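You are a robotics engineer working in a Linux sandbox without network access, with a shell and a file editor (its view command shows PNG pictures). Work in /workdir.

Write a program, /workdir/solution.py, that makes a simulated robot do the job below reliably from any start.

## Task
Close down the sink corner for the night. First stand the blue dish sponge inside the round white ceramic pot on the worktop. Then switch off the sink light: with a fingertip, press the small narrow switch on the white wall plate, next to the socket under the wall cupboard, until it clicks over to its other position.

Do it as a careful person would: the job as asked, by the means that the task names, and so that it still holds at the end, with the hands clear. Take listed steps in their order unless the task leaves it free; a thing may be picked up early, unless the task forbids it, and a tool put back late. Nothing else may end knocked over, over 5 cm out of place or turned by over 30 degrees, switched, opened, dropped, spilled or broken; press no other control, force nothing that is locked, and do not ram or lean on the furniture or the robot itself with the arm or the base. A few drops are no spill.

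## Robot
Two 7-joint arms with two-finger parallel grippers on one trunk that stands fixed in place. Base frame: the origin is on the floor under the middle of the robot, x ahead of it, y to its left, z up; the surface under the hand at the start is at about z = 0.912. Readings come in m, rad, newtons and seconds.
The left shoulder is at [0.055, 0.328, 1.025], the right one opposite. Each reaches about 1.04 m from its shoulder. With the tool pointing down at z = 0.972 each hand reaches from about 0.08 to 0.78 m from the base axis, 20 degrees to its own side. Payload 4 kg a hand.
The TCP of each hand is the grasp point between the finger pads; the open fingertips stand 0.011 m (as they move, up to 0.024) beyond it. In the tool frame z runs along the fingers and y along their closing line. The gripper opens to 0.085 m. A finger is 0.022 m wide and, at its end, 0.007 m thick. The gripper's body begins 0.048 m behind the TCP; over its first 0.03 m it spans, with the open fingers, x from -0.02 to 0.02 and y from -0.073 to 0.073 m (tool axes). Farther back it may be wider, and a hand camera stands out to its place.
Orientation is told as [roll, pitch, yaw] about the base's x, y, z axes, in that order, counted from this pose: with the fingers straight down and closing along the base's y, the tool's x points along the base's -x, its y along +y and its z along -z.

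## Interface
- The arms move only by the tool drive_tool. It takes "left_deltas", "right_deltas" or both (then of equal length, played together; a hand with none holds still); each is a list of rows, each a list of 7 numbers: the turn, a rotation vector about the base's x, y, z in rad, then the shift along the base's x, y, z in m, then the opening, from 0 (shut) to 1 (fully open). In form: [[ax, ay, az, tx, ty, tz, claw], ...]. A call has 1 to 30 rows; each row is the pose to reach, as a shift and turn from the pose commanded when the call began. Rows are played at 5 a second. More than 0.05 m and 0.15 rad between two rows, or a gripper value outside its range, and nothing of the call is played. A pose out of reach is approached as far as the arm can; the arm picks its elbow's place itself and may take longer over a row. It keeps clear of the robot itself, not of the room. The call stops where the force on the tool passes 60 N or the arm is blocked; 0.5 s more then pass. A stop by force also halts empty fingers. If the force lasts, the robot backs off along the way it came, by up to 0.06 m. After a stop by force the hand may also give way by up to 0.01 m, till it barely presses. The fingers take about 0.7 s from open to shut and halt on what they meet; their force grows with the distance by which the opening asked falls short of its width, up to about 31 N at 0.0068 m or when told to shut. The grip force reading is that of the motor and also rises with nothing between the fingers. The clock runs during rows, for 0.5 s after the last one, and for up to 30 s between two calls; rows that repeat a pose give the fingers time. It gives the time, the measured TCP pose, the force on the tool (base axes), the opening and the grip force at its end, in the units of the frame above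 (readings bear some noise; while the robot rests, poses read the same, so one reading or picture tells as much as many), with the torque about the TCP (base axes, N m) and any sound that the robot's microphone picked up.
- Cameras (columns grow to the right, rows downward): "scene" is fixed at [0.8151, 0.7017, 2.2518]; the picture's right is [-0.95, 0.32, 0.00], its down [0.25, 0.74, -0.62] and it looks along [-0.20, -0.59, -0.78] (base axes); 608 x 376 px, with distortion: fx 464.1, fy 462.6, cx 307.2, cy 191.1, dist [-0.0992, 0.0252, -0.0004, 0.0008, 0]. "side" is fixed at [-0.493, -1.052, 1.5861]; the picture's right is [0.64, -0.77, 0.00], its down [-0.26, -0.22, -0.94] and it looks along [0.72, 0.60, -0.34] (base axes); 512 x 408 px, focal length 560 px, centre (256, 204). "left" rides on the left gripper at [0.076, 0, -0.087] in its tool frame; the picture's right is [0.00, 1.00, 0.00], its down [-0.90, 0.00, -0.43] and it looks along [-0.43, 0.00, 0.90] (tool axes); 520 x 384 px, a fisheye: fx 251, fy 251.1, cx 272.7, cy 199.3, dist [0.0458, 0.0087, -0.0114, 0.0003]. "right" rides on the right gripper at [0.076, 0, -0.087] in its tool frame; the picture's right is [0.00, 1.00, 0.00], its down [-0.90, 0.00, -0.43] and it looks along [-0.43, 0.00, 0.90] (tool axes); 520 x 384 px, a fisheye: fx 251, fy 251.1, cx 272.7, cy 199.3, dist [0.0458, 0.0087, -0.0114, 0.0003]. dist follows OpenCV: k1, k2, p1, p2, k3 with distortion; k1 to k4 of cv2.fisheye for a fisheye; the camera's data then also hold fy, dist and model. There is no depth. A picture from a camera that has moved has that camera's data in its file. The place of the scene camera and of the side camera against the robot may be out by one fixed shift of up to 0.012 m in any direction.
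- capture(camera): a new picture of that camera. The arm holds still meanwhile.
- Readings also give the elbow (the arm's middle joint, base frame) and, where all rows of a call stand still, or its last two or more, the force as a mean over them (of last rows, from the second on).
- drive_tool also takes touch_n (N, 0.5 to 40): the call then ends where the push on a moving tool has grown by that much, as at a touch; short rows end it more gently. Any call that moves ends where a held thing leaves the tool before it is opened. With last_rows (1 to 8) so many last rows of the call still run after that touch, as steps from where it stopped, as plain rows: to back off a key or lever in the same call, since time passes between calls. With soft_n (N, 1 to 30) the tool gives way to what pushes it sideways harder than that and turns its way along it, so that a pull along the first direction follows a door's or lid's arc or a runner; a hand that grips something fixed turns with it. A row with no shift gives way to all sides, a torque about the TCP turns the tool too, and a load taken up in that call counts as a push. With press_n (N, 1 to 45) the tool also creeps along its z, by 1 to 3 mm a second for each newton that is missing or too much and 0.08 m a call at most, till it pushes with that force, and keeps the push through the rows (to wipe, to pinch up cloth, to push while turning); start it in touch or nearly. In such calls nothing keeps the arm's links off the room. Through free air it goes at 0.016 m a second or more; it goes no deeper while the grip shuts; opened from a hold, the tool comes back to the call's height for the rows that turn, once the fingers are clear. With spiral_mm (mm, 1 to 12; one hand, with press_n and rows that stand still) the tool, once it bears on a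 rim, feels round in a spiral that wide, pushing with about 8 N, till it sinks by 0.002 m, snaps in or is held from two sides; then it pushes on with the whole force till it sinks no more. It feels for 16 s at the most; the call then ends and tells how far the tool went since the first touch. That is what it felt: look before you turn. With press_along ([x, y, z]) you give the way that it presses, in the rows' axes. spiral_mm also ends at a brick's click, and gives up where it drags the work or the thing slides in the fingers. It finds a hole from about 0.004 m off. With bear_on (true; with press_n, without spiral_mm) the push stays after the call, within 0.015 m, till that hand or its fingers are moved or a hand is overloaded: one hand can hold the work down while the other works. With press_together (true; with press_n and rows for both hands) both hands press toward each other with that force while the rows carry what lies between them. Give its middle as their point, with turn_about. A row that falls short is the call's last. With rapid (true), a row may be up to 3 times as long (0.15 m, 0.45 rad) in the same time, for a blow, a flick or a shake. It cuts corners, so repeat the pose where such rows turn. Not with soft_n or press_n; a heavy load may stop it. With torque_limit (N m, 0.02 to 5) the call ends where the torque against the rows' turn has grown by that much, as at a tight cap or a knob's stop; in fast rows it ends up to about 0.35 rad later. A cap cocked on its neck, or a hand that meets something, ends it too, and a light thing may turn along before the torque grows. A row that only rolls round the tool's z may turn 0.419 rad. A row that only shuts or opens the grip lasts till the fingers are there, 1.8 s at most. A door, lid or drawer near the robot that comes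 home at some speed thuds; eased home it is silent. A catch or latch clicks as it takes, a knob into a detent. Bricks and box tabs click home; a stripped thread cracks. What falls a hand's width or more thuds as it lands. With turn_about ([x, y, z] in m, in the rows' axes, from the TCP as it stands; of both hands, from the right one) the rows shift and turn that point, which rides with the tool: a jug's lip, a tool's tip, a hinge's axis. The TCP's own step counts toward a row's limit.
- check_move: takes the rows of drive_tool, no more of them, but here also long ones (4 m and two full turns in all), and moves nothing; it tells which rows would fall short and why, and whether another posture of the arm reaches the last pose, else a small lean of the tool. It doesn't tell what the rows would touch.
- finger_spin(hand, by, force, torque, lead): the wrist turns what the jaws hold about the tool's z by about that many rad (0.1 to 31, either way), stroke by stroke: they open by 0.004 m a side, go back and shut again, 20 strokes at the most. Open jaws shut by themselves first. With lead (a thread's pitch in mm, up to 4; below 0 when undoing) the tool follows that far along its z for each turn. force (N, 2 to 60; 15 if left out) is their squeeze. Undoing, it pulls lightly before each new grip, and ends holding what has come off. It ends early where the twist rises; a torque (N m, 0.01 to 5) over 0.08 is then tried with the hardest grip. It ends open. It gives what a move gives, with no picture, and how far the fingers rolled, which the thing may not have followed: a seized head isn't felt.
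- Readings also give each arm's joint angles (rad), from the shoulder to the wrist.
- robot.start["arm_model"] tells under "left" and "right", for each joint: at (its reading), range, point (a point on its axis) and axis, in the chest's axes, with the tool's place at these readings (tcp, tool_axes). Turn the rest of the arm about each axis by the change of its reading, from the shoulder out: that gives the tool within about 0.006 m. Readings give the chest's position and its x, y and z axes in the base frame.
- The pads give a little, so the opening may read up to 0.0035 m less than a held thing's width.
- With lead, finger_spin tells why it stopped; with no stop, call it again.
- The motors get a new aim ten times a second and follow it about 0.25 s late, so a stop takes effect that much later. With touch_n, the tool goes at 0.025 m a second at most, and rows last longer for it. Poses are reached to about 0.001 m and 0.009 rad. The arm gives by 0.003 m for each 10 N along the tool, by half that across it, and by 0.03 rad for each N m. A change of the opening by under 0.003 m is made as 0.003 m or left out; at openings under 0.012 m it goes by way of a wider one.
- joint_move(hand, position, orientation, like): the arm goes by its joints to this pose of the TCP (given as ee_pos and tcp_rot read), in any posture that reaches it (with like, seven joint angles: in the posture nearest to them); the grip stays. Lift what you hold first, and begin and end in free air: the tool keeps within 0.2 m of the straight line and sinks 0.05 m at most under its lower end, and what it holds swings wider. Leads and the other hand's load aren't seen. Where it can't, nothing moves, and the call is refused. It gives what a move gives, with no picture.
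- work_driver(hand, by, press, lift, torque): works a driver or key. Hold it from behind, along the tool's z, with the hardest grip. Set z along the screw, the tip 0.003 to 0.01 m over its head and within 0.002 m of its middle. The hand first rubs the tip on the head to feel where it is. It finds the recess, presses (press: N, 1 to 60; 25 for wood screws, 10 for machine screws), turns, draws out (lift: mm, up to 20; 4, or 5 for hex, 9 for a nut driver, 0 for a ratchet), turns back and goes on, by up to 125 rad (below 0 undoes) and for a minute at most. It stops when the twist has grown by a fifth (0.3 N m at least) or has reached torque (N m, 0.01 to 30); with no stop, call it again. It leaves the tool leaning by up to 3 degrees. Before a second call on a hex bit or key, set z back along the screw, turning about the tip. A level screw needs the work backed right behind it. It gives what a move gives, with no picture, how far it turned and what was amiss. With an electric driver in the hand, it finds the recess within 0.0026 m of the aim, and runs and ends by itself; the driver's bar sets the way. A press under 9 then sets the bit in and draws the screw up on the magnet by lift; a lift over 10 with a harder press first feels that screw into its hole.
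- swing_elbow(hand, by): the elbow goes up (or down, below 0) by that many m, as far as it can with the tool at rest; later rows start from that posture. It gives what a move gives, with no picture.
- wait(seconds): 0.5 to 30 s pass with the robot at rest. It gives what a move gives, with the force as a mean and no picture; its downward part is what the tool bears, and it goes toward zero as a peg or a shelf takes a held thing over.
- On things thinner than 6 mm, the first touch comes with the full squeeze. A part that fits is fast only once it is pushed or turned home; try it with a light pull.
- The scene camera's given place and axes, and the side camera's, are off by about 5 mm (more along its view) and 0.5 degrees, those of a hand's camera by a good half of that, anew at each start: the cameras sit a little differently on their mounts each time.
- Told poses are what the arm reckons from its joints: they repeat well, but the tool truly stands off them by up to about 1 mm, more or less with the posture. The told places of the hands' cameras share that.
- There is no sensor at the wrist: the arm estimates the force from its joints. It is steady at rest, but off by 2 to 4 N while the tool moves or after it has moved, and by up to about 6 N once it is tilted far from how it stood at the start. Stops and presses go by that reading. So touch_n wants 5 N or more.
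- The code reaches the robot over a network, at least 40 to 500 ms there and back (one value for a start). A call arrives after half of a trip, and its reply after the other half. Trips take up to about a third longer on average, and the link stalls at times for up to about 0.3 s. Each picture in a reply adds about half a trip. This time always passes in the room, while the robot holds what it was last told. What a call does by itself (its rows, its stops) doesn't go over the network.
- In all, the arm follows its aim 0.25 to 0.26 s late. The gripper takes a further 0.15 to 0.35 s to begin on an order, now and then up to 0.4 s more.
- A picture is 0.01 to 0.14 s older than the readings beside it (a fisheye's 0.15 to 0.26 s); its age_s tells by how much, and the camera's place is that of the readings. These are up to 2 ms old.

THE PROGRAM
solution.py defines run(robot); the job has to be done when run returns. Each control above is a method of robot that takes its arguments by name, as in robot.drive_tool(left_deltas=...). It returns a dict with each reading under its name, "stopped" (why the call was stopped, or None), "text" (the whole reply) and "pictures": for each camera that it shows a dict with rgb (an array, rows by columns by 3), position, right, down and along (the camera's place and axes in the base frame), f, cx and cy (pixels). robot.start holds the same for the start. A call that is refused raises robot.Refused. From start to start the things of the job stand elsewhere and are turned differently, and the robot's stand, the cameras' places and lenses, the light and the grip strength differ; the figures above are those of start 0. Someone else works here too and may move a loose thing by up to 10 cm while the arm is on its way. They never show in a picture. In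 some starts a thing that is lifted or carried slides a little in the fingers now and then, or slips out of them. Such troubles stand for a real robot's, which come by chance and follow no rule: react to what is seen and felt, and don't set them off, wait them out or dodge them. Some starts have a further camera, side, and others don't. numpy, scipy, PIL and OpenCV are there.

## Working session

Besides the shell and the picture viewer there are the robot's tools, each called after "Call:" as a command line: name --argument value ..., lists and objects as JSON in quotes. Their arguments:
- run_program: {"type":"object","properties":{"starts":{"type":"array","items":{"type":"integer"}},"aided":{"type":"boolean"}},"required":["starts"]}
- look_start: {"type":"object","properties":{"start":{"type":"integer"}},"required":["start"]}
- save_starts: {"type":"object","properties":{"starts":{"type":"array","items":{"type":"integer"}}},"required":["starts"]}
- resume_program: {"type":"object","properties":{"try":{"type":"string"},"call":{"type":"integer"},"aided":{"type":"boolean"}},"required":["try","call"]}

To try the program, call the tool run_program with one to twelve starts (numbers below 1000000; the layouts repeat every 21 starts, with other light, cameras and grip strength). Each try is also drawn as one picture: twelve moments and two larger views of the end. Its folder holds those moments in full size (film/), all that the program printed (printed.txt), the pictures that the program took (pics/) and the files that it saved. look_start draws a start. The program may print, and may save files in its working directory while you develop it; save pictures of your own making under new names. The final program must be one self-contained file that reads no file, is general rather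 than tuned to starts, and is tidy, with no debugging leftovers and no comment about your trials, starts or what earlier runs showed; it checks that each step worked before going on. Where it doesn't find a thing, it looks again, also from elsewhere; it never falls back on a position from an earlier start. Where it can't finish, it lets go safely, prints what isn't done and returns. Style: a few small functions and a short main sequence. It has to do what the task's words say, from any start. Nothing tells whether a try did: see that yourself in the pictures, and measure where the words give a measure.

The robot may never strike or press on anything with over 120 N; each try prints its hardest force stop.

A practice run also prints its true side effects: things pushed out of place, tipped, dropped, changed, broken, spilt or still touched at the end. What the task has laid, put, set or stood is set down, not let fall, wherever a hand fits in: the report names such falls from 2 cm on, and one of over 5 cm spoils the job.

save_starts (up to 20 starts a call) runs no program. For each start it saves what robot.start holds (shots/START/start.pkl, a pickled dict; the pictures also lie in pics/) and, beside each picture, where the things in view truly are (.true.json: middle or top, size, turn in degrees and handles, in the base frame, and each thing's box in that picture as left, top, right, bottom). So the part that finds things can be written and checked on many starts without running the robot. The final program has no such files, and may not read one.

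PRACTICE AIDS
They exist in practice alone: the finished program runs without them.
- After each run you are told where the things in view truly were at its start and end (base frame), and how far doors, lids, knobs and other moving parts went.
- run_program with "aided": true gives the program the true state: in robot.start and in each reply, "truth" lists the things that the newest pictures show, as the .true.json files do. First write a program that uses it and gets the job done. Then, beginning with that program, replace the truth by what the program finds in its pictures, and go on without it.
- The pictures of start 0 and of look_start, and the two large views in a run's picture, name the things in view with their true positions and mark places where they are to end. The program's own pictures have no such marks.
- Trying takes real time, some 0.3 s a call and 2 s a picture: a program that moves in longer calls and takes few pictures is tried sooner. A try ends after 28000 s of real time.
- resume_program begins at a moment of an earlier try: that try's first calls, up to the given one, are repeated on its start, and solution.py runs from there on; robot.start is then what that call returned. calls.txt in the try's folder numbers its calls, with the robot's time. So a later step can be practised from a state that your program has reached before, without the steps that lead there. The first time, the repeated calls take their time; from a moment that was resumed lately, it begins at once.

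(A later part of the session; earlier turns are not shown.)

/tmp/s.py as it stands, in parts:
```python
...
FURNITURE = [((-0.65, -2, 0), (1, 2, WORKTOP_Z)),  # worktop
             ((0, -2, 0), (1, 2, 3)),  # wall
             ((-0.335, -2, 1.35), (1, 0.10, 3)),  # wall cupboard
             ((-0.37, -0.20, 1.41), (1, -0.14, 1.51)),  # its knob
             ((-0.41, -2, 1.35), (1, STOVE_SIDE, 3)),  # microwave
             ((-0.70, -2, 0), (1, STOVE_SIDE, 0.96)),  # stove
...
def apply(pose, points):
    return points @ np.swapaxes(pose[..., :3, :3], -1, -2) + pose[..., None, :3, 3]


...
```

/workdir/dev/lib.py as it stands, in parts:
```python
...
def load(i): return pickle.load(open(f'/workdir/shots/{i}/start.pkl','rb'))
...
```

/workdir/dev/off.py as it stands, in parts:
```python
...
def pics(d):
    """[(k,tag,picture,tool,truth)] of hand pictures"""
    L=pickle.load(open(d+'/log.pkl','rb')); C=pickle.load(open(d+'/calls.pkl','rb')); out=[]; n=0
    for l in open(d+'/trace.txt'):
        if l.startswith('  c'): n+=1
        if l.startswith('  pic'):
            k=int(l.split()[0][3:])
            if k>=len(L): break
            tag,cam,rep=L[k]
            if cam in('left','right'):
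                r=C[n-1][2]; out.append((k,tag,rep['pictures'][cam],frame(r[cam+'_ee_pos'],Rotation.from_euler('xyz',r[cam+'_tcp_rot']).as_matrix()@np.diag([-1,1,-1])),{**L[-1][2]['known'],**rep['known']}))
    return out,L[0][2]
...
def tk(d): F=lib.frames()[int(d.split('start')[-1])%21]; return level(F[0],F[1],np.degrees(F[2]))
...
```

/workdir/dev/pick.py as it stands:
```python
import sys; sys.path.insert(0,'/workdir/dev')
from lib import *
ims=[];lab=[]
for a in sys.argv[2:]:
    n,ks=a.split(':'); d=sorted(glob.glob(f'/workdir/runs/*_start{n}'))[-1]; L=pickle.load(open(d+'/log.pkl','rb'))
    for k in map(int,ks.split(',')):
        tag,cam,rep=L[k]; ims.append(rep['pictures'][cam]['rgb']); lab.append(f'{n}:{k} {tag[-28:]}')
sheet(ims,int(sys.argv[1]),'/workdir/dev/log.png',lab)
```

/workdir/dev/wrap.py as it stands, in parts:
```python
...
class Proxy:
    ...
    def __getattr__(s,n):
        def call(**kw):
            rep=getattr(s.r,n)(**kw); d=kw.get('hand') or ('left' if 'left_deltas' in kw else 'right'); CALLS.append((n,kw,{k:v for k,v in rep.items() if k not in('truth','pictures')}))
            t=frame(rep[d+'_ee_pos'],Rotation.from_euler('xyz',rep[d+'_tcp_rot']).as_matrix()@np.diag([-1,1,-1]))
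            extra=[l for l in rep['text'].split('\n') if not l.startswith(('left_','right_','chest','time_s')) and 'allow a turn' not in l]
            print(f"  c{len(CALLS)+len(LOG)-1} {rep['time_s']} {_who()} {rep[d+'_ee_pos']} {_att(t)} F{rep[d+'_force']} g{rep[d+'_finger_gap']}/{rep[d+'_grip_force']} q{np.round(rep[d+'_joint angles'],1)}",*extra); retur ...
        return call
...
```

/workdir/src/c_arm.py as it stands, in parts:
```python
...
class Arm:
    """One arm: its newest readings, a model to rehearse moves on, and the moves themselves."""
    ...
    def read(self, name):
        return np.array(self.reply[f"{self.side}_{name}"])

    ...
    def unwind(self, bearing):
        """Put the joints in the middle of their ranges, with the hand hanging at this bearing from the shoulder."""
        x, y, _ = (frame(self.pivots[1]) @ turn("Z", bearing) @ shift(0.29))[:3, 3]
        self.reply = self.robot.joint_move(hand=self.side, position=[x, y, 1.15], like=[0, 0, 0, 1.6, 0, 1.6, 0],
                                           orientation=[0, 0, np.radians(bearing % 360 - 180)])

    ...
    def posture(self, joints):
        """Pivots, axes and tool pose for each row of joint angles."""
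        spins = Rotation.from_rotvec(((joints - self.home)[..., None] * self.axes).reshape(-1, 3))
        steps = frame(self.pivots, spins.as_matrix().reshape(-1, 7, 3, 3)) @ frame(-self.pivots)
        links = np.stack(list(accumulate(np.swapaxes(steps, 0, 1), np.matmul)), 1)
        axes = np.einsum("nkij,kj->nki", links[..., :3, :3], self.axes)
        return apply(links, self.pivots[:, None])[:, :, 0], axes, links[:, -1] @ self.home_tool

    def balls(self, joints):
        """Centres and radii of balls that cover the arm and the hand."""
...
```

View /workdir/dev/log.png

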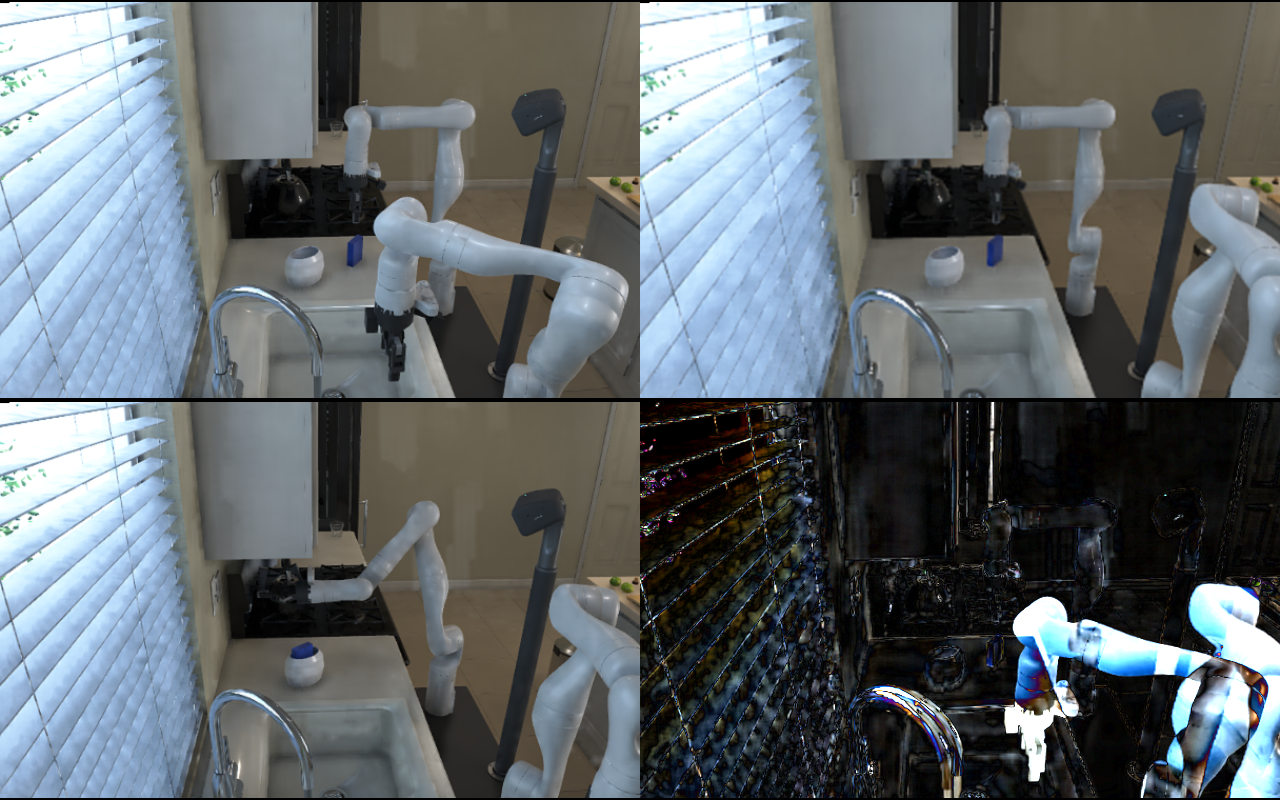

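```bash
cd /workdir/dev && cat > t11.py <<'E'
from off import *
exec(open('/workdir/src/c_arm.py').read())
class R: pass
for d in sorted(glob.glob('/workdir/runs/0*'),key=lambda d:int(d.split('start')[-1])%21):
    if d.split('/')[-1]<'007': continue
    r=R(); r.start=pickle.load(open(d+'/log.pkl','rb'))[0][2]; K=tk(d); out=f"{int(d.split('start')[-1])%21} {d.split('start')[-1]}"
    for n,kw,rep in pickle.load(open(d+'/calls.pkl','rb')):
        if n=='joint_move':
            a=Arm(r,kw['hand']); Q=np.linspace(a.read('joint angles'),rep[a.side+'_joint angles'],40); c,rad=a.balls(Q); p=apply(inv(K),c)
            gaps=[(norm(p-np.clip(p,lo,hi),axis=-1)-rad).min() for lo,hi in FURNITURE]; t=a.posture(Q)[2][:,:3,3]
            out+=f" | {a.side[0]} {Q[0].round(1)} x{t[:,0].max():.2f} z{t[:,2].min():.2f} gap{min(gaps):.2f}#{np.argmin(gaps)}"
    print(out.replace('  ',' '))
E
python t11.py | awk '{k=$0; sub(/^[0-9]+ [0-9]+/,"",k)} !s[k]++'; python -c "
import lib,numpy as np
s=lib.load(0)['arm_model']['left']; print(np.round(s['range'],2).tolist()); print(np.round(s['point'],2).tolist()[:2], np.round(s['axis'],2).tolist()[0])
print({(tuple(np.round(lib.load(i)['left_ee_pos'],2)),tuple(np.round(lib.load(i)['right_ee_pos'],2))) for i in range(21)})" | sed 's/np.float64//g'
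```

```text
0 42 | r [-1.7 0.1 -0.4 1.5 0.  1.6 -1.9] x0.35 z1.13 gap0.08#2
0 84 | r [-1.7 0.1 -0.5 1.5 0.  1.6 -1.9] x0.35 z1.13 gap0.08#2
1 2017 | r [ 2. -0.7 1.  1.6 0.7 1.9 2.2] x0.37 z1.13 gap0.13#4 | l [ 1.9 -0.6 1.2 1.6 0.5 1.7 2.5] x0.37 z1.13 gap0.21#0
1 43 | r [ 1.4 0.4 1.9 1.6 -0.3 1.7 -2.6] x0.37 z1.11 gap0.12#4 | l [-1.9 -0.4 -1.3 1.6 -0.4 1.7 -2.6] x0.37 z1.13 gap0.21#0
1 64 | r [ 1.4 0.4 1.9 1.6 -0.3 1.7 -2.6] x0.37 z1.11 gap0.12#4 | l [ 1.8 -0.5 1.2 1.6 0.4 1.7 2.6] x0.37 z1.13 gap0.21#0
2 44 | r [ 1.4 -0.1 1.3 1.6 0.1 1.6 3. ] x0.37 z1.13 gap0.10#2
2 86 | r [-1.7 0.1 -0.4 1.5 0.  1.6 -1.9] x0.35 z1.13 gap0.11#2
3 45 | r [-1.7 0.1 -0.5 1.5 0.  1.6 -1.9] x0.35 z1.13 gap0.17#2
3 15207 | r [-1.7 0.1 -0.5 1.5 0.  1.6 -1.9] x0.35 z1.13 gap0.18#2
3 48555 | r [-1.7 0.1 -0.4 1.5 0.  1.6 -1.9] x0.35 z1.13 gap0.17#2
4 46 | r [ 2. -0.6 1.1 1.6 0.6 1.8 2.3] x0.37 z1.13 gap0.17#2
4 88 | r [-1.7 0.1 -0.4 1.5 0.  1.6 -1.9] x0.35 z1.13 gap0.15#2
5 47 | r [ 0.7 0.4 1.2 1.3 -0.4 1.7 -2.7] x0.50 z1.13 gap0.08#4 | l [ 1.9 -0.6 1.2 1.6 0.5 1.7 2.4] x0.37 z1.13 gap0.21#0
5 89 | r [ 1.4 0.4 1.9 1.6 -0.3 1.6 -2.6] x0.37 z1.11 gap0.14#5 | l [-1.9 -0.4 -1.3 1.6 -0.4 1.7 -2.6] x0.37 z1.13 gap0.21#0
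6 90 | l [-1.2 0.5 -1.8 1.6 0.5 1.7 2.5] x0.37 z1.08 gap0.01#8 | r [ 1.4 -0.1 1.3 1.6 0.1 1.6 3. ] x0.37 z1.13 gap0.06#2
6 48 | l [-1.9 -0.4 -1.4 1.6 -0.3 1.6 -2.6] x0.37 z1.13 gap0.03#8 | r [ 2. -0.6 1.1 1.6 0.6 1.8 2.3] x0.37 z1.13 gap0.06#2
7 982345 | r [ 1.4 -0.1 1.3 1.6 0.1 1.6 3. ] x0.37 z1.13 gap0.11#2
7 37009 | r [-1.7 0.1 -0.4 1.5 0.  1.6 -1.9] x0.35 z1.13 gap0.07#2
7 7 | r [-0.7 0.1 0.6 1.5 -0.  1.6 -1.9] x0.35 z1.13 gap0.07#2
8 8 | l [-1.9 -0.4 -1.4 1.6 -0.3 1.6 -2.6] x0.37 z1.13 gap0.15#8 | r [ 2. -0.7 1.1 1.6 0.6 1.8 2.3] x0.37 z1.13 gap0.19#2
8 71 | l [-1.2 0.5 -1.8 1.6 0.5 1.7 2.5] x0.37 z1.08 gap0.11#8 | r [ 1.4 -0.1 1.3 1.6 0.1 1.6 3. ] x0.37 z1.13 gap0.18#2
9 51 | l [-1.9 -0.4 -1.3 1.6 -0.4 1.7 -2.6] x0.37 z1.13 gap0.21#0 | r [ 1.4 0.4 1.9 1.6 -0.3 1.7 -2.6] x0.38 z1.10 gap0.12#5
9 93 | l [ 1.9 -0.6 1.2 1.6 0.5 1.7 2.4] x0.37 z1.13 gap0.21#0 | r [ 0.7 0.4 1.2 1.3 -0.4 1.7 -2.8] x0.50 z1.12 gap0.09#4
10 73 | r [-0.7 0.1 0.5 1.5 -0.  1.6 -1.8] x0.35 z1.13 gap0.17#5
10 159001 | r [-1.7 0.1 -0.5 1.5 0.  1.6 -1.9] x0.35 z1.13 gap0.17#5
10 52 | r [-0.7 0.1 0.6 1.5 -0.  1.6 -1.9] x0.35 z1.13 gap0.17#5
11 95 | l [-1.9 -0.4 -1.3 1.6 -0.4 1.7 -2.6] x0.37 z1.13 gap0.21#0 | r [ 2. -0.7 1.1 1.6 0.6 1.8 2.3] x0.37 z1.13 gap0.11#4
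11 53 | l [ 1.9 -0.5 1.2 1.6 0.5 1.7 2.5] x0.37 z1.13 gap0.21#0 | r [ 2. -0.7 1.1 1.6 0.6 1.8 2.3] x0.37 z1.13 gap0.11#4
12 54 | l [-1.9 -0.3 -1.4 1.6 -0.3 1.6 -2.7] x0.37 z1.13 gap0.06#8 | r [-1.9 -0.4 -1.3 1.6 -0.4 1.7 -2.6] x0.37 z1.13 gap0.11#2
12 75 | l [-1.9 -0.4 -1.4 1.6 -0.3 1.6 -2.6] x0.37 z1.13 gap0.06#8 | r [ 2. -0.6 1.1 1.6 0.6 1.8 2.3] x0.37 z1.13 gap0.11#2
13 76 | l [ 2. -0.7 1.1 1.6 0.6 1.8 2.3] x0.37 z1.13 gap0.21#0 | r [ 0.7 0.4 1.2 1.3 -0.4 1.7 -2.7] x0.50 z1.12 gap0.09#4
13 13 | l [-1.9 -0.4 -1.3 1.6 -0.4 1.7 -2.6] x0.37 z1.13 gap0.21#0 | r [ 0.7 0.4 1.2 1.3 -0.4 1.7 -2.7] x0.50 z1.12 gap0.09#4
13 260770 | l [-1.9 -0.4 -1.3 1.6 -0.4 1.7 -2.6] x0.37 z1.13 gap0.21#0 | r [ 2. -0.7 1.1 1.6 0.6 1.8 2.3] x0.37 z1.13 gap0.16#5
14 56 | l [-1.9 -0.4 -1.3 1.6 -0.4 1.7 -2.6] x0.37 z1.13 gap0.06#8 | r [ 0.7 0.4 1.2 1.3 -0.4 1.7 -2.8] x0.50 z1.12 gap0.03#2
15 57 | r [-1.9 -0.3 -1.4 1.6 -0.3 1.6 -2.7] x0.37 z1.13 gap0.21#0
15 471234 | r [ 1.4 -0.1 1.3 1.6 0.1 1.6 3. ] x0.37 z1.13 gap0.20#2
16 1003 | l [ 2. -0.7 1.1 1.6 0.6 1.8 2.3] x0.37 z1.13 gap0.12#8 | r [ 1.4 -0.1 1.3 1.6 0.1 1.6 3. ] x0.37 z1.13 gap0.06#4
16 58 | l [-1.9 -0.4 -1.3 1.6 -0.4 1.7 -2.6] x0.37 z1.13 gap0.13#8 | r [ 2. -0.7 1.1 1.6 0.6 1.8 2.3] x0.37 z1.13 gap0.06#4
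17 59 | r [ 2. -0.7 1.  1.6 0.7 1.9 2.2] x0.37 z1.13 gap0.14#4 | l [ 1.9 -0.6 1.2 1.6 0.5 1.7 2.5] x0.37 z1.13 gap0.21#0
18 60 | r [ 1.4 0.4 1.9 1.6 -0.3 1.7 -2.6] x0.37 z1.11 gap0.13#5 | l [-1.9 -0.4 -1.3 1.6 -0.4 1.7 -2.6] x0.37 z1.13 gap0.21#0
19 61 | r [ 1.4 0.4 1.9 1.6 -0.3 1.7 -2.6] x0.37 z1.11 gap0.14#5 | l [-1.9 -0.3 -1.4 1.6 -0.3 1.6 -2.7] x0.37 z1.13 gap0.21#0
20 62 | r [ 2. -0.6 1.1 1.6 0.6 1.8 2.3] x0.37 z1.13 gap0.09#2
[[-3.05, 3.05], [-2.2, 2.2], [-3.05, 3.05], [0.03, 2.53], [-3.05, 3.05], [-2.04, 2.04], [-3.05, 3.05]]
[[0.06, 0.33, -0.13], [0.05, 0.33, 0.0]] [0.0, 0.0, -1.0]
{(((0.37), (0.34), (1.13)), ((0.37), (-0.34), (1.13))), (((0.37), (0.34), (1.13)), ((0.37), (-0.33), (1.13))), (((0.37), (0.34), (1.13)), ((0.5), (-0.34), (1.13))), (((0.37), (0.34), (1.13)), ((0.17), (-0.66), (1.13))), (((0.37), (0.34), (1.13)), ((0.16), (-0.66), (1.13))), (((0.37), (0.34), (1.13)), ((0.17), (-0.65), (1.13))), (((0.37), (0.33), (1.13)), ((0.37), (-0.34), (1.13)))}
```

```bash
cd /workdir && grep -n 'pic9\|pic10' -B1 runs/011_start93/trace.txt | cut -c1-150; for s in 84 88 89 91; do grep 'feel_to\|pic.*set_down' runs/011_start$s/trace.txt | sed 's/  */ /g; s/.call//' | cut -c1-110; done; python dev/pick.py 3 93:9,10,11 91:9,10,14
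```

```text
52-  c24 72.6 pick_up/feel_to/call [0.4456, 0.0643, 0.9386] (-175, 60) F[-1.5, 2.5, -3.6] g0.0847/0.0 q[ 1.   0.6 -0.4  2.   1.7  1.1  0.6]
53:  pic9 pick_up [0.487, 0.068, 0.924]
--
57-  c27 76.4 rise/grip/call [0.4447, 0.064, 1.1261] (-175, 60) F[0.6, 2.5, -2.3] g0.0847/0.1 q[ 0.9  0.3 -0.5  1.8  1.3  1.1  1.2]
58:  pic10  [0.487, 0.068, 0.924]
 c10 32.4 pick_up/feel_to [0.3643, -0.6219, 1.0018] (-4, 45) F[-2.8, -0.4, -0.2] g0.0852/0.0 q[ 0.8 -0.7 1.5 2
 c23 63.8 pick_up/feel_to [0.3736, -0.4733, 0.9963] (-98, 72) F[-2.6, -2.1, -0.1] g0.0852/0.1 q[ 0.4 0.6 -0. 2
 c31 79.9 put_in_pot/set_down/feel_to [0.596, -0.5916, 1.0326] (-110, 72) F[-0.1, -1.1, 0.8] g0.0116/11.0 q[ 0
 pic11 put_in_pot/set_down [0.596, -0.593, 0.994]
 c10 31.3 pick_up/feel_to [0.3161, -0.4488, 1.0017] (51, 55) F[-1.5, 0.5, 1.1] g0.0851/0.0 q[ 0.9 -1. 1.5 2.2 
 c23 58.9 pick_up/feel_to [0.4476, -0.5668, 0.9904] (-54, 45) F[0.4, 0.1, 0.4] g0.0849/0.0 q[-1.2 0.3 -1.1 2.2
 c31 74.3 put_in_pot/set_down/feel_to [0.6627, -0.5425, 1.0276] (-60, 45) F[1.8, -0.2, 2.0] g0.0124/11.6 q[-0.
 pic11 put_in_pot/set_down [0.663, -0.544, 0.994]
 c11 42.0 pick_up/feel_to [0.5532, -0.1094, 0.9948] (-3, 63) F[-2.6, 2.4, -1.3] g0.0851/0.2 q[ 1. 0.7 -0.1 1.7
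 c26 76.2 pick_up/feel_to [0.6863, 0.1851, 0.9388] (105, 27) F[-3.4, 1.9, -0.1] g0.0847/0.1 q[-0. 0.8 -0.1 1.1
 c34 95.4 put_in_pot/set_down/feel_to [0.8588, 0.1247, 1.039] (-61, 63) F[-2.6, 2.3, -1.5] g0.0416/2.4 q[-0.3 
 pic12 put_in_pot/set_down [0.87, 0.103, 0.993]
 c10 38.7 pick_up/feel_to [0.2122, -0.6299, 1.0023] (10, 63) F[-4.3, -2.2, 2.3] g0.0853/0.0 q[ 0.4 -1.3 1.4 2.
 c23 74.4 pick_up/feel_to [0.422, -0.5344, 0.9391] (-168, 27) F[-1.2, -0.6, 1.9] g0.0853/0.0 q[-0.4 0.2 0.5 2.
 c31 96.0 put_in_pot/set_down/feel_to [0.6969, -0.4735, 1.0385] (4, 63) F[-2.5, -2.5, 2.8] g0.0411/1.7 q[ 2.1 
 pic11 put_in_pot/set_down [0.725, -0.474, 0.993]
```

View /workdir/dev/log.png

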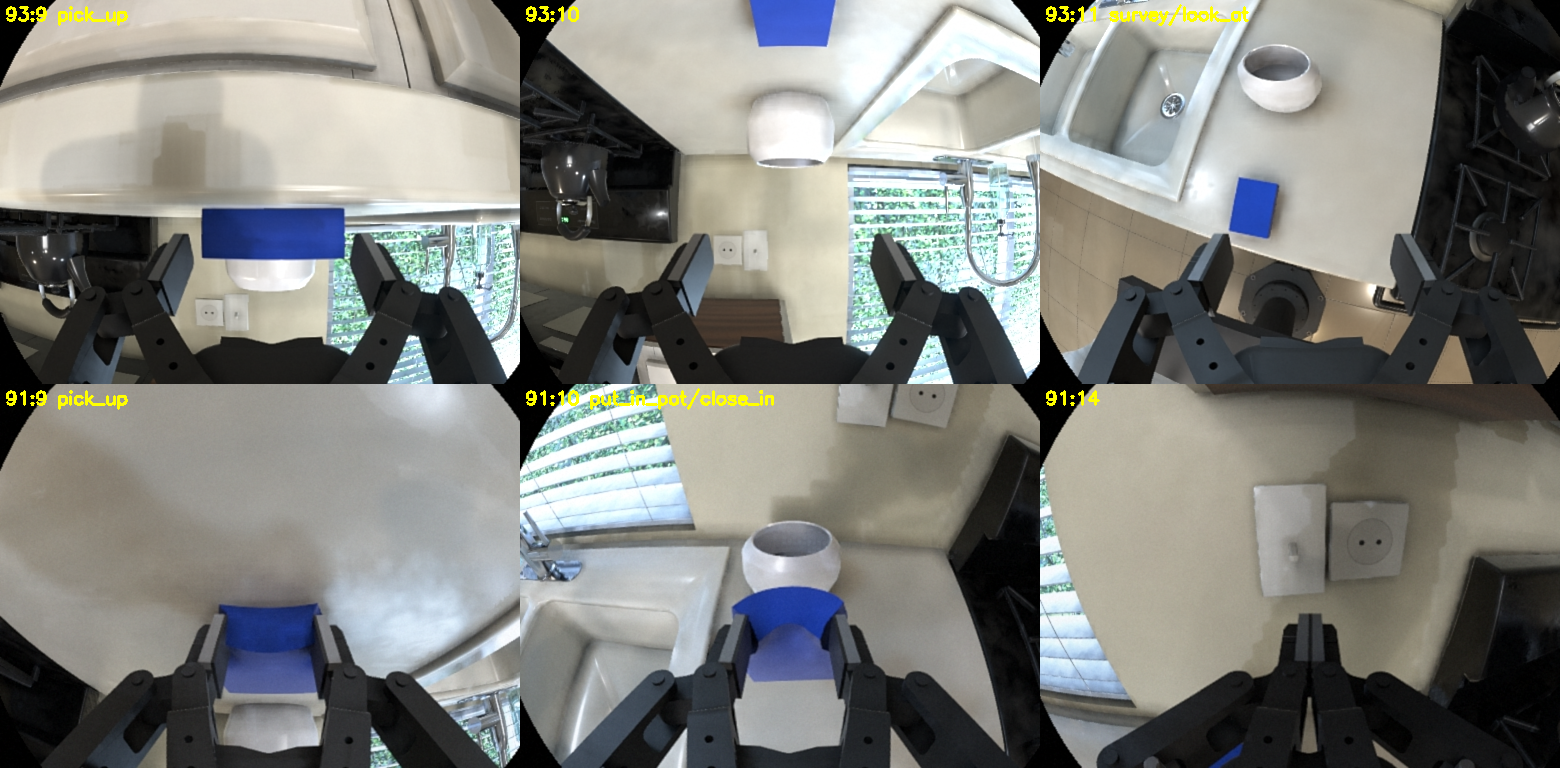

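```bash
cd /workdir && cat src/a_head.py src/b_vision.py
```

```text
"""Stand the dish sponge in the ceramic pot, then switch the sink light off.

Poses are 4x4 matrices in the base frame, lengths are metres. The kitchen frame has its origin on the
floor under the light switch, x into the wall and y towards the sink; it is found in the pictures.
"""
from contextlib import suppress
from itertools import accumulate, chain, product

import cv2
import numpy as np
from numpy.linalg import inv, norm
from scipy import ndimage
from scipy.optimize import least_squares
from scipy.spatial.transform import Rotation

# Sizes of the furniture and of the things.
WORKTOP_Z, SWITCH_Z = 0.912, 1.193
WORKTOP_FRONT, STOVE_SIDE, SINK_SIDE = -0.636, -0.222, 0.195
RIM_Z, POT_DEPTH = WORKTOP_Z + 0.104, 0.068
POT_MOUTH = np.array([0.049, 0.032])
POT_BOX = (-0.065, -0.043, -0.104), (0.065, 0.043, -0.004)
SPONGE = np.array([0.068, 0.024, 0.092])
FURNITURE = [((-0.65, -2, 0), (1, 2, WORKTOP_Z)),  # worktop
             ((0, -2, 0), (1, 2, 3)),  # wall
             ((-0.335, -2, 1.35), (1, 0.10, 3)),  # wall cupboard
             ((-0.37, -0.20, 1.41), (1, -0.14, 1.51)),  # its knob
             ((-0.41, -2, 1.35), (1, STOVE_SIDE, 3)),  # microwave
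             ((-0.70, -2, 0), (1, STOVE_SIDE, 0.96)),  # stove
             ((-0.10, -2, 0), (1, STOVE_SIDE, 1.19)),  # its back panel
             ((-0.35, -0.54, 0), (1, -0.29, 1.18)),  # kettle
             ((-0.34, 0.50, 0), (1, 0.90, 1.33))]  # tap
ROBOT_BODY = [((-0.09, -0.04, 0), (-0.01, 0.04, 1.5)), ((-0.09, -0.09, 1.5), (0.08, 0.09, 1.65))]
# Balls that cover the hand's body and its camera: x, y, z in the tool frame, and radius.
HAND = [*((0, 0, -z, 0.043) for z in (0.11, 0.16, 0.21, 0.26)), (0, 0, -0.07, 0.023), (-0.04, 0, -0.11, 0.028),
        (0.08, 0, -0.10, 0.03), (0.05, -0.025, -0.15, 0.03), (0.05, 0.025, -0.15, 0.03)]
OPEN = 0.085
FINGERTIP, CAMERA, SIGHT = np.array([(-0.011, 0, 0.024), (0.076, 0, -0.087), (-0.26, 0, 0.966)])
# Where to look for things: a point of the kitchen, and the camera's distance, bearing and tilt.
VIEWPOINTS = [((-0.45, -0.02, 0.97), 0.38, 0, 30), ((-0.22, -0.02, 0.97), 0.38, 0, 60),
              ((-0.09, 0.05, 1.07), 0.30, 10, 72), ((-0.09, -0.08, 1.07), 0.30, -10, 72),
              ((-0.30, -0.12, 0.97), 0.38, -35, 50), ((-0.50, -0.12, 0.97), 0.38, -35, 25),
              ((-0.50, 0.12, 0.97), 0.38, 35, 25), ((-0.30, 0.12, 0.97), 0.38, 35, 50)]
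SWITCH_VIEWPOINTS = [((0, -0.02, SWITCH_Z), *camera) for camera in ((0.26, 0, 88), (0.34, -20, 80), (0.30, 20, 88))]


class Failed(Exception):
    """A step that can't be finished."""


# ---- geometry

def frame(place=(0, 0, 0), rotation=np.eye(3)):
    """Pose from a place and a rotation matrix; both may be arrays of them."""
    place, rotation = np.asarray(place, float), np.asarray(rotation)
    pose = np.zeros(np.broadcast_shapes(place.shape[:-1], rotation.shape[:-2]) + (4, 4))
    pose[..., :3, :3], pose[..., :3, 3], pose[..., 3, 3] = rotation, place, 1
    return pose


def turn(axes, *degrees):
    """Pose turned about its own axes, such as "ZY", by these angles."""
    angles = np.stack(np.broadcast_arrays(*degrees), -1)
    matrices = Rotation.from_euler(axes, angles.reshape(-1, len(axes)), degrees=True).as_matrix()
    return frame(rotation=matrices.reshape(angles.shape[:-1] + (3, 3)))


def shift(x=0.0, y=0.0, z=0.0):
    return frame(np.stack(np.broadcast_arrays(x, y, z), -1))


def level(x, y, yaw):
    return shift(x, y) @ turn("Z", yaw)


def pointing(bearing, tilt):
    """Attitude of the tool with the camera on top, tilted from straight down towards this bearing."""
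    return turn("ZYZ", bearing, 180 - tilt, 180)


def apply(pose, points):
    return points @ np.swapaxes(pose[..., :3, :3], -1, -2) + pose[..., None, :3, 3]


def offset(start, end):
    """Rotation vector and shift that lead from one pose to the other."""
    spin = Rotation.from_matrix(end[..., :3, :3] @ np.swapaxes(start[..., :3, :3], -1, -2))
    return np.concatenate([spin.as_rotvec(), end[..., :3, 3] - start[..., :3, 3]], -1)


def apart(first, second):
    return norm(first[:3, 3] - second[:3, 3])



# ---- pictures

class View:
    """A picture with its camera, which may be moved by a pose."""

    def __init__(self, picture, moved=np.eye(4)):
        self.eye = apply(moved, np.asarray(picture["position"]))[0]
        self.axes = np.array([picture[name] for name in ("right", "down", "along")]) @ moved[:3, :3].T
        self.focal = np.array([picture["f"], picture.get("fy", picture["f"])])
        self.centre = np.array([picture["cx"], picture["cy"]])
        self.fisheye = picture.get("model") == "fisheye"
        self.dist = np.asarray(picture.get("dist", np.zeros(5)), float)
        rgb = cv2.GaussianBlur(np.asarray(picture["rgb"], np.float32), (0, 0), 0.6)
        red, green, blue = np.moveaxis(np.log(rgb + 10), -1, 0)
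        self.blueness = blue - np.maximum(red, green)
        self.light = np.log(np.maximum(rgb[..., 2], 0.3 * np.percentile(rgb[..., 2], 80)) + 30)
        self.light[ndimage.binary_dilation(self.blueness > 0.4, iterations=2)] = np.nan

    def pixels(self, points):
        """Where points appear; NaN for those well outside the lens's field."""
        x, y, z = np.moveaxis(((points - self.eye) @ self.axes.T).astype(np.float32), -1, 0)
        k, off = self.dist.astype(np.float32), np.hypot(x, y) + 1e-9
        if self.fisheye:
            r = np.arctan2(off, z)
            bent = r * np.polyval([k[3], k[2], k[1], k[0], 1], r * r)
        else:
            r = off / np.maximum(z, 1e-3)
            bent = r * np.polyval([k[4], k[1], k[0], 1], r * r)
        scale = np.where(r < (1.05 if self.fisheye else 1.3), bent / off, np.nan)
        return np.stack([x * scale, y * scale], -1) * self.focal + self.centre

    def rays(self, pixels):
        undistort = cv2.fisheye.undistortPoints if self.fisheye else cv2.undistortPoints
        flat = undistort(((pixels - self.centre) / self.focal)[:, None], np.eye(3), self.dist)[:, 0]
        rays = np.c_[flat, np.ones(len(flat))] @ self.axes
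        return rays / np.linalg.norm(rays, axis=1, keepdims=True)

    def meets(self, ray, z):
        """Where a ray reaches this height."""
        return self.eye + ray * (z - self.eye[2]) / ray[2]

    def brightness(self, points):
        """Log brightness at points; NaN where they aren't shown."""
        u, v = np.moveaxis(np.nan_to_num(self.pixels(points), nan=-9), -1, 0)
        return ndimage.map_coordinates(self.light, [v, u], order=1, cval=np.nan)


def search(views, edges, place, span, step, widths, full):
    """Pose place(a, b, c) at which the edges show best, and how well each of them shows (NaN if hidden).

    Each edge is a point and the direction to its darker side. The grid gets finer with each of the widths.
    """
    def contrast(grid, width):
        bright, dark = (apply(place(*grid.T), edges[:, :3] + way * width * edges[:, 3:]) for way in (-1, 1))
        return np.hstack([np.tanh((view.brightness(bright) - view.brightness(dark)) / full) for view in views])

    best, span, step = np.zeros(3), np.array(span), np.array(step)
    for width in widths:
        grid = best + step * np.array(list(product(*(range(-round(n), round(n) + 1) for n in span / step))))
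        scores = [np.nansum(contrast(part, width), 1) for part in np.array_split(grid, len(grid) // 4000 + 1)]
        best, span, step = grid[np.concatenate(scores).argmax()], step * 2, step / 3
    return place(*best), contrast(best[None], widths[-1])[0]


def line(start, end, darker, count):
    return np.c_[np.linspace(start, end, count), np.tile(darker, (count, 1))]


def find_kitchen(views):
    """Kitchen frame, from the edges of the worktop, or None."""
    corner = WORKTOP_FRONT, STOVE_SIDE, WORKTOP_Z
    edges = np.r_[line(corner, (-0.02, STOVE_SIDE, WORKTOP_Z), (0, -1, 0), 24),
                  line(corner, (WORKTOP_FRONT, 1.0, WORKTOP_Z), (-1, 0, 0), 40)]
    kitchen, shown = search(views, edges, lambda x, y, yaw: level(0.95 + x, y, yaw),
                            (0.3, 0.9, 15), (0.025, 0.025, 2.5), (0.025, 0.012, 0.008), 0.4)
    DEBUG.append(np.nansum(shown))
    return kitchen if np.nansum(shown) > 25 else None


def find_fingers(views):
    """By how much the open fingertips seem shifted in views that are given in the tool's frame."""
    front, back, inner, outer, z = 0.0085, -0.0115, 0.0435, 0.0505, 0.009
    finger = np.r_[line((front, inner + 0.001, z), (front, outer - 0.001, z), (-0.8, 0, -0.6), 8),
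                   line((front, inner, z), (back, inner, z), (0, 1, 0), 10)[1:-1],
                   line((back, inner, z), (back, inner, z - 0.03), (0, 1, 0), 10)[1:-1],
                   line((front, outer, z), (front, outer, z - 0.008), (0, -1, 0), 10)[1:-1]]
    seeming, shown = search(views, np.r_[finger, finger * (1, -1, 1, 1, -1, 1)], shift,
                            (0.012,) * 3, (0.0015,) * 3, (0.0015, 0.0007, 0.0005), 1.0)
    DEBUG.append(shown)
    return seeming[:3, 3]


def find_pot(view, kitchen, last):
    """Pose of the pot's mouth, a dark oval in a bright rim, at its last pose or anywhere on the worktop, or None."""
    ring = turn("Z", np.arange(0, 360, 10))[:, :3, 0]
    edges = np.c_[ring * np.append(POT_MOUTH, 0), -ring]
    for around, span in (last, (0.005, 0.005, 0)), (kitchen @ shift(-0.32, -0.02, RIM_Z), (0.30, 0.22, 90)):
        if around is not None:
            pot, shown = search([view], edges, lambda x, y, yaw: around @ level(x, y, yaw),
                                span, (0.005, 0.005, 15), (0.004, 0.003, 0.002), 0.15)
            faintest = ndimage.uniform_filter1d(np.nan_to_num(shown, nan=1), 6, mode="wrap").min()
            DEBUG.append(f"{np.nansum(shown) / max(1, np.isfinite(shown).sum()) + faintest:.2f}/{np.isfinite(shown).mean():.1f}{'L' if around is last else ''}")
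            if np.nansum(shown) > len(shown) / 3 and np.nanmean(shown) + faintest > 0.87:
                return pot
    return None


def find_plate(view, kitchen):
    """Pose of the middle of the switch plate, from its outline and that of the socket beside it, or None."""
    sides = [line((0, y + half_y * (a + 0.8 * b), half_z * (b + 0.8 * a)),
                  (0, y + half_y * (a - 0.8 * b), half_z * (b - 0.8 * a)), (0, a, b), 6)
             for y, half_y, half_z in ((0, 0.034, 0.058), (-0.081, 0.043, 0.043))
             for a, b in ((1, 0), (-1, 0), (0, 1), (0, -1))]
    plate, shown = search([view], np.vstack(sides), lambda x, y, z: kitchen @ shift(x, y, SWITCH_Z + z),
                          (0.04, 0.08, 0.04), (0.01, 0.004, 0.004), (0.004, 0.002, 0.0012), 0.15)
    DEBUG.append(shown)
    return plate if np.nansum(shown) > 0.4 * len(shown) else None


def blue_outline(view, kitchen, palest):
    """Rays to the outline of the largest deep blue patch over the worktop, with its paler parts, or None."""
    seeds = ndimage.binary_opening(view.blueness > 0.5)
    labels, count = ndimage.label(seeds)
    for index in np.argsort(-np.bincount(labels[seeds], minlength=count + 1))[:min(count, 8)]:
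        core = labels == index
        ray = view.rays(np.argwhere(core).mean(0)[None, ::-1])[0]
        x, y, _ = apply(inv(kitchen), view.meets(ray, WORKTOP_Z + 0.05))[0]
        if core.sum() > 40 and ray[2] < 0 and -0.8 < x < 0.2 and -0.5 < y < 0.5:
            patch = ndimage.binary_propagation(core, mask=view.blueness > np.median(view.blueness) + palest)
            outline = patch & ~ndimage.binary_erosion(patch)
            return view.rays(np.argwhere(outline)[:, ::-1].astype(float))
    return None


def outline_errors(view, rays, sponge):
    """By how much the sponge at this pose would stick out of the seen outline, in 24 directions."""
    axis = rays.mean(0) / norm(rays.mean(0))
    around = turn("Z", np.arange(0, 360, 15))[:, :2, 0] @ np.linalg.svd(axis[None])[2][1:]
    corners = apply(sponge, np.array(list(product((-0.5, 0.5), repeat=3))) * SPONGE) - view.eye
    model, seen = (((points / (points @ axis)[:, None]) @ around.T).max(0) for points in (corners, rays))
    return (model - seen) * norm(sponge[:3, 3] - view.eye)


def find_sponge(view, kitchen, height):
    """Pose of the sponge, standing or lying on the worktop, that fills its outline, or None.

    Where the outline leaves a doubt, the pose with its middle at this height is preferred.
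    """
    outlines, fits = [blue_outline(view, kitchen, palest) for palest in (0.22, 0.32)], []
    if outlines[0] is None:
        return None
    for rays, rest, yaw in product(outlines, turn("XY", (0, 90, 0), (0, 0, 90)), range(5, 180, 45)):
        rest = shift(z=WORKTOP_Z + np.abs(rest[2, :3]) @ SPONGE / 2) @ rest
        x, y, _ = view.meets(rays.mean(0), rest[2, 3])
        fit = least_squares(lambda p: outline_errors(view, rays, level(*p) @ rest), (x, y, yaw), x_scale=(1, 1, 1500))
        fits.append((np.sqrt(np.mean(fit.fun ** 2)) + min(abs(rest[2, 3] - height), 0.001), level(*fit.x) @ rest))
    misfit, sponge = min(fits, key=lambda fit: fit[0])
    DEBUG.append([round(1000 * float(min(f[0] for f in fits[k:k + 4])), 1) for k in (0, 4, 8)])
    return sponge if misfit < 0.004 else None


def shows_sponge(view, kitchen, sponge, margin):
    """Whether the sponge is seen at about this pose; a part of it may be hidden."""
    rays = blue_outline(view, kitchen, 0.5)
    if rays is None:
        return False
    errors = outline_errors(view, rays, sponge)
    DEBUG.append(f"{errors.min() * 1000:.0f} {errors.reshape(2, -1).sum(0).min() * 1000:.0f} {errors.max() * 1000:.0f}")
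    return abs(errors.min()) < margin and errors.reshape(2, -1).sum(0).min() > -margin
```

```bash
cd /workdir && cat src/c_arm.py
```

```text
# ---- the arm

class Arm:
    """One arm: its newest readings, a model to rehearse moves on, and the moves themselves."""

    def __init__(self, robot, side):
        self.robot, self.side, self.reply = robot, side, robot.start
        model = robot.start["arm_model"][side]
        chest = frame(robot.start["chest position"], np.transpose(robot.start["chest axes"]))
        self.home, (self.low, self.high) = np.array(model["at"]), np.transpose(model["range"])
        self.pivots, self.axes = apply(chest, np.array(model["point"])), np.array(model["axis"]) @ chest[:3, :3].T
        self.home_tool = chest @ frame(model["tcp"], np.transpose(model["tool_axes"]))
        self.gap, self.finger_views, self.camera_error = OPEN, [], np.zeros(3)

    def read(self, name):
        return np.array(self.reply[f"{self.side}_{name}"])

    @property
    def tool(self):
        told = Rotation.from_euler("xyz", self.read("tcp_rot")).as_matrix()
        return frame(self.read("ee_pos"), told @ np.diag([-1, 1, -1]))

    def holds(self):
        return self.read("grip_force") > 0.7 and 0.004 < self.read("finger_gap") < SPONGE[0]

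    def is_near(self, pose):
        change = offset(self.tool, pose)
        return norm(change[:3]) < 0.3 and norm(change[3:]) < 0.025

    def look(self):
        """A new picture. The first ones tell by the fingertips how the camera sits on its mount."""
        picture = self.robot.capture(camera=self.side)["pictures"][self.side]
        if self.gap == OPEN and len(self.finger_views) < 3:
            self.finger_views.append(View(picture, inv(self.tool)))
            self.camera_error = find_fingers(self.finger_views)
        return View(picture, frame(-self.tool[:3, :3] @ self.camera_error))

    def unwind(self, bearing):
        """Put the joints in the middle of their ranges, with the hand hanging at this bearing from the shoulder."""
        x, y, _ = (frame(self.pivots[1]) @ turn("Z", bearing) @ shift(0.29))[:3, 3]
        self.reply = self.robot.joint_move(hand=self.side, position=[x, y, 1.15], like=[0, 0, 0, 1.6, 0, 1.6, 0],
                                           orientation=[0, 0, np.radians(bearing % 360 - 180)])

    def move(self, goal, step=0.03, **options):
        """Go straight to a pose. Only a touch that was asked for may end the move early."""
        change = offset(self.tool, goal)
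        count = int(np.clip(np.ceil(max(norm(change[:3]) / 0.12, norm(change[3:]) / step)), 1, 29))
        rows = [[*(change * k / count).tolist(), self.gap / OPEN] for k in (*range(1, count + 1), count)]
        self.reply = self.robot.drive_tool(**{f"{self.side}_deltas": rows}, **options)
        if not options and (self.reply["stopped"] or apart(self.tool, goal) > 0.03):
            raise Failed(f"the hand didn't get where it was sent ({self.reply['stopped'] or 'out of reach'})")

    def feel_to(self, goal, force, step=0.005):
        """Go slowly towards a pose till the hand meets something. Gives the distance that is left."""
        self.move(goal, step, touch_n=force)
        return apart(self.tool, goal)

    def travel(self, poses):
        for pose in poses:
            if norm(offset(self.tool, pose)) > 0.001:
                self.move(pose)

    def grip(self, gap):
        self.gap = gap
        self.move(self.tool)

    def posture(self, joints):
        """Pivots, axes and tool pose for each row of joint angles."""
        spins = Rotation.from_rotvec(((joints - self.home)[..., None] * self.axes).reshape(-1, 3))
        steps = frame(self.pivots, spins.as_matrix().reshape(-1, 7, 3, 3)) @ frame(-self.pivots)
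        links = np.stack(list(accumulate(np.swapaxes(steps, 0, 1), np.matmul)), 1)
        axes = np.einsum("nkij,kj->nki", links[..., :3, :3], self.axes)
        return apply(links, self.pivots[:, None])[:, :, 0], axes, links[:, -1] @ self.home_tool

    def balls(self, joints):
        """Centres and radii of balls that cover the arm and the hand."""
        pivots, _, tool = self.posture(joints)
        upper, fore = (np.linspace(pivots[:, a], pivots[:, a + 2], n, axis=1)[:, 1:] for a, n in ((1, 3), (3, 6)))
        finger = np.array([(0, 0.004 + self.gap / 2, -0.004, 0.012), (0, 0.01 + self.gap / 2, -0.04, 0.02),
                           (0, 0.035 + self.gap / 5, -0.07, 0.023)])
        hand = np.r_[finger, finger * (1, -1, 1, 1), HAND]
        return np.hstack([upper, fore, apply(tool, hand[:, :3])]), np.r_[[0.07] * 2, [0.055] * 5, hand[:, 3]]

    def room(self, joints, boxes):
        """Least distance, in radii, from a ball's centre to boxes given as frame, low and high corner."""
        centres, radii = self.balls(joints)
        inside = [(apply(inv(pose), centres), low, high) for pose, low, high in boxes]
        return (np.min([norm(p - np.clip(p, low, high), axis=-1) for p, low, high in inside], 0) / radii).min(-1)

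    def strain(self, joints):
        """How far each joint is into the last stretch before its limit."""
        return joints - np.clip(joints, self.low + 0.35, self.high - 0.35)

    def track(self, joints, goals):
        """Joint angles with which the arm would follow the tool to poses near by."""
        for _ in range(3):
            pivots, axes, tool = self.posture(joints)
            columns = np.concatenate([axes, np.cross(axes, tool[:, None, :3, 3] - pivots)], -1)
            jacobian, relief = np.swapaxes(columns, 1, 2), -0.05 * self.strain(joints)[..., None]
            relief[:, 3] = 0
            wanted = offset(tool, goals)[..., None] - jacobian @ relief
            change = columns @ np.linalg.solve(jacobian @ columns + 1e-4 * np.eye(6), wanted) + relief
            joints = np.clip(joints + np.clip(change[..., 0], -0.3, 0.3), self.low, self.high)
        return joints

    def rehearse(self, routes, boxes, steps=12):
        """Cost of each route of poses: low with room to spare, infinite if blocked or out of reach."""
        joints = np.tile(self.read("joint angles"), (len(routes), 1))
        costs, alive = np.zeros(len(routes)), np.arange(len(routes))
        least = min(1.1, 0.9 * self.room(joints[:1], boxes)[0])
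        for leg, left in product(range(routes.shape[1]), range(steps, 0, -1)):
            tool = self.posture(joints)[2]
            change = offset(tool, routes[alive, leg]) / left
            goals = frame(tool[:, :3, 3] + change[:, 3:],
                          Rotation.from_rotvec(change[:, :3]).as_matrix() @ tool[:, :3, :3])
            after = self.track(joints, goals)
            room, miss = self.room(after, boxes), norm(offset(self.posture(after)[2], goals), axis=1)
            costs[alive] += (0.1 * norm(after - joints, axis=1) + (self.strain(after) ** 2).sum(1)
                             + np.maximum(1.8 - room, 0) ** 2)
            good = (room > least) & (miss < 0.004)
            costs[alive[~good]] = np.inf
            alive, joints = alive[good], after[good]
            if not good.any():
                break
        return costs
```

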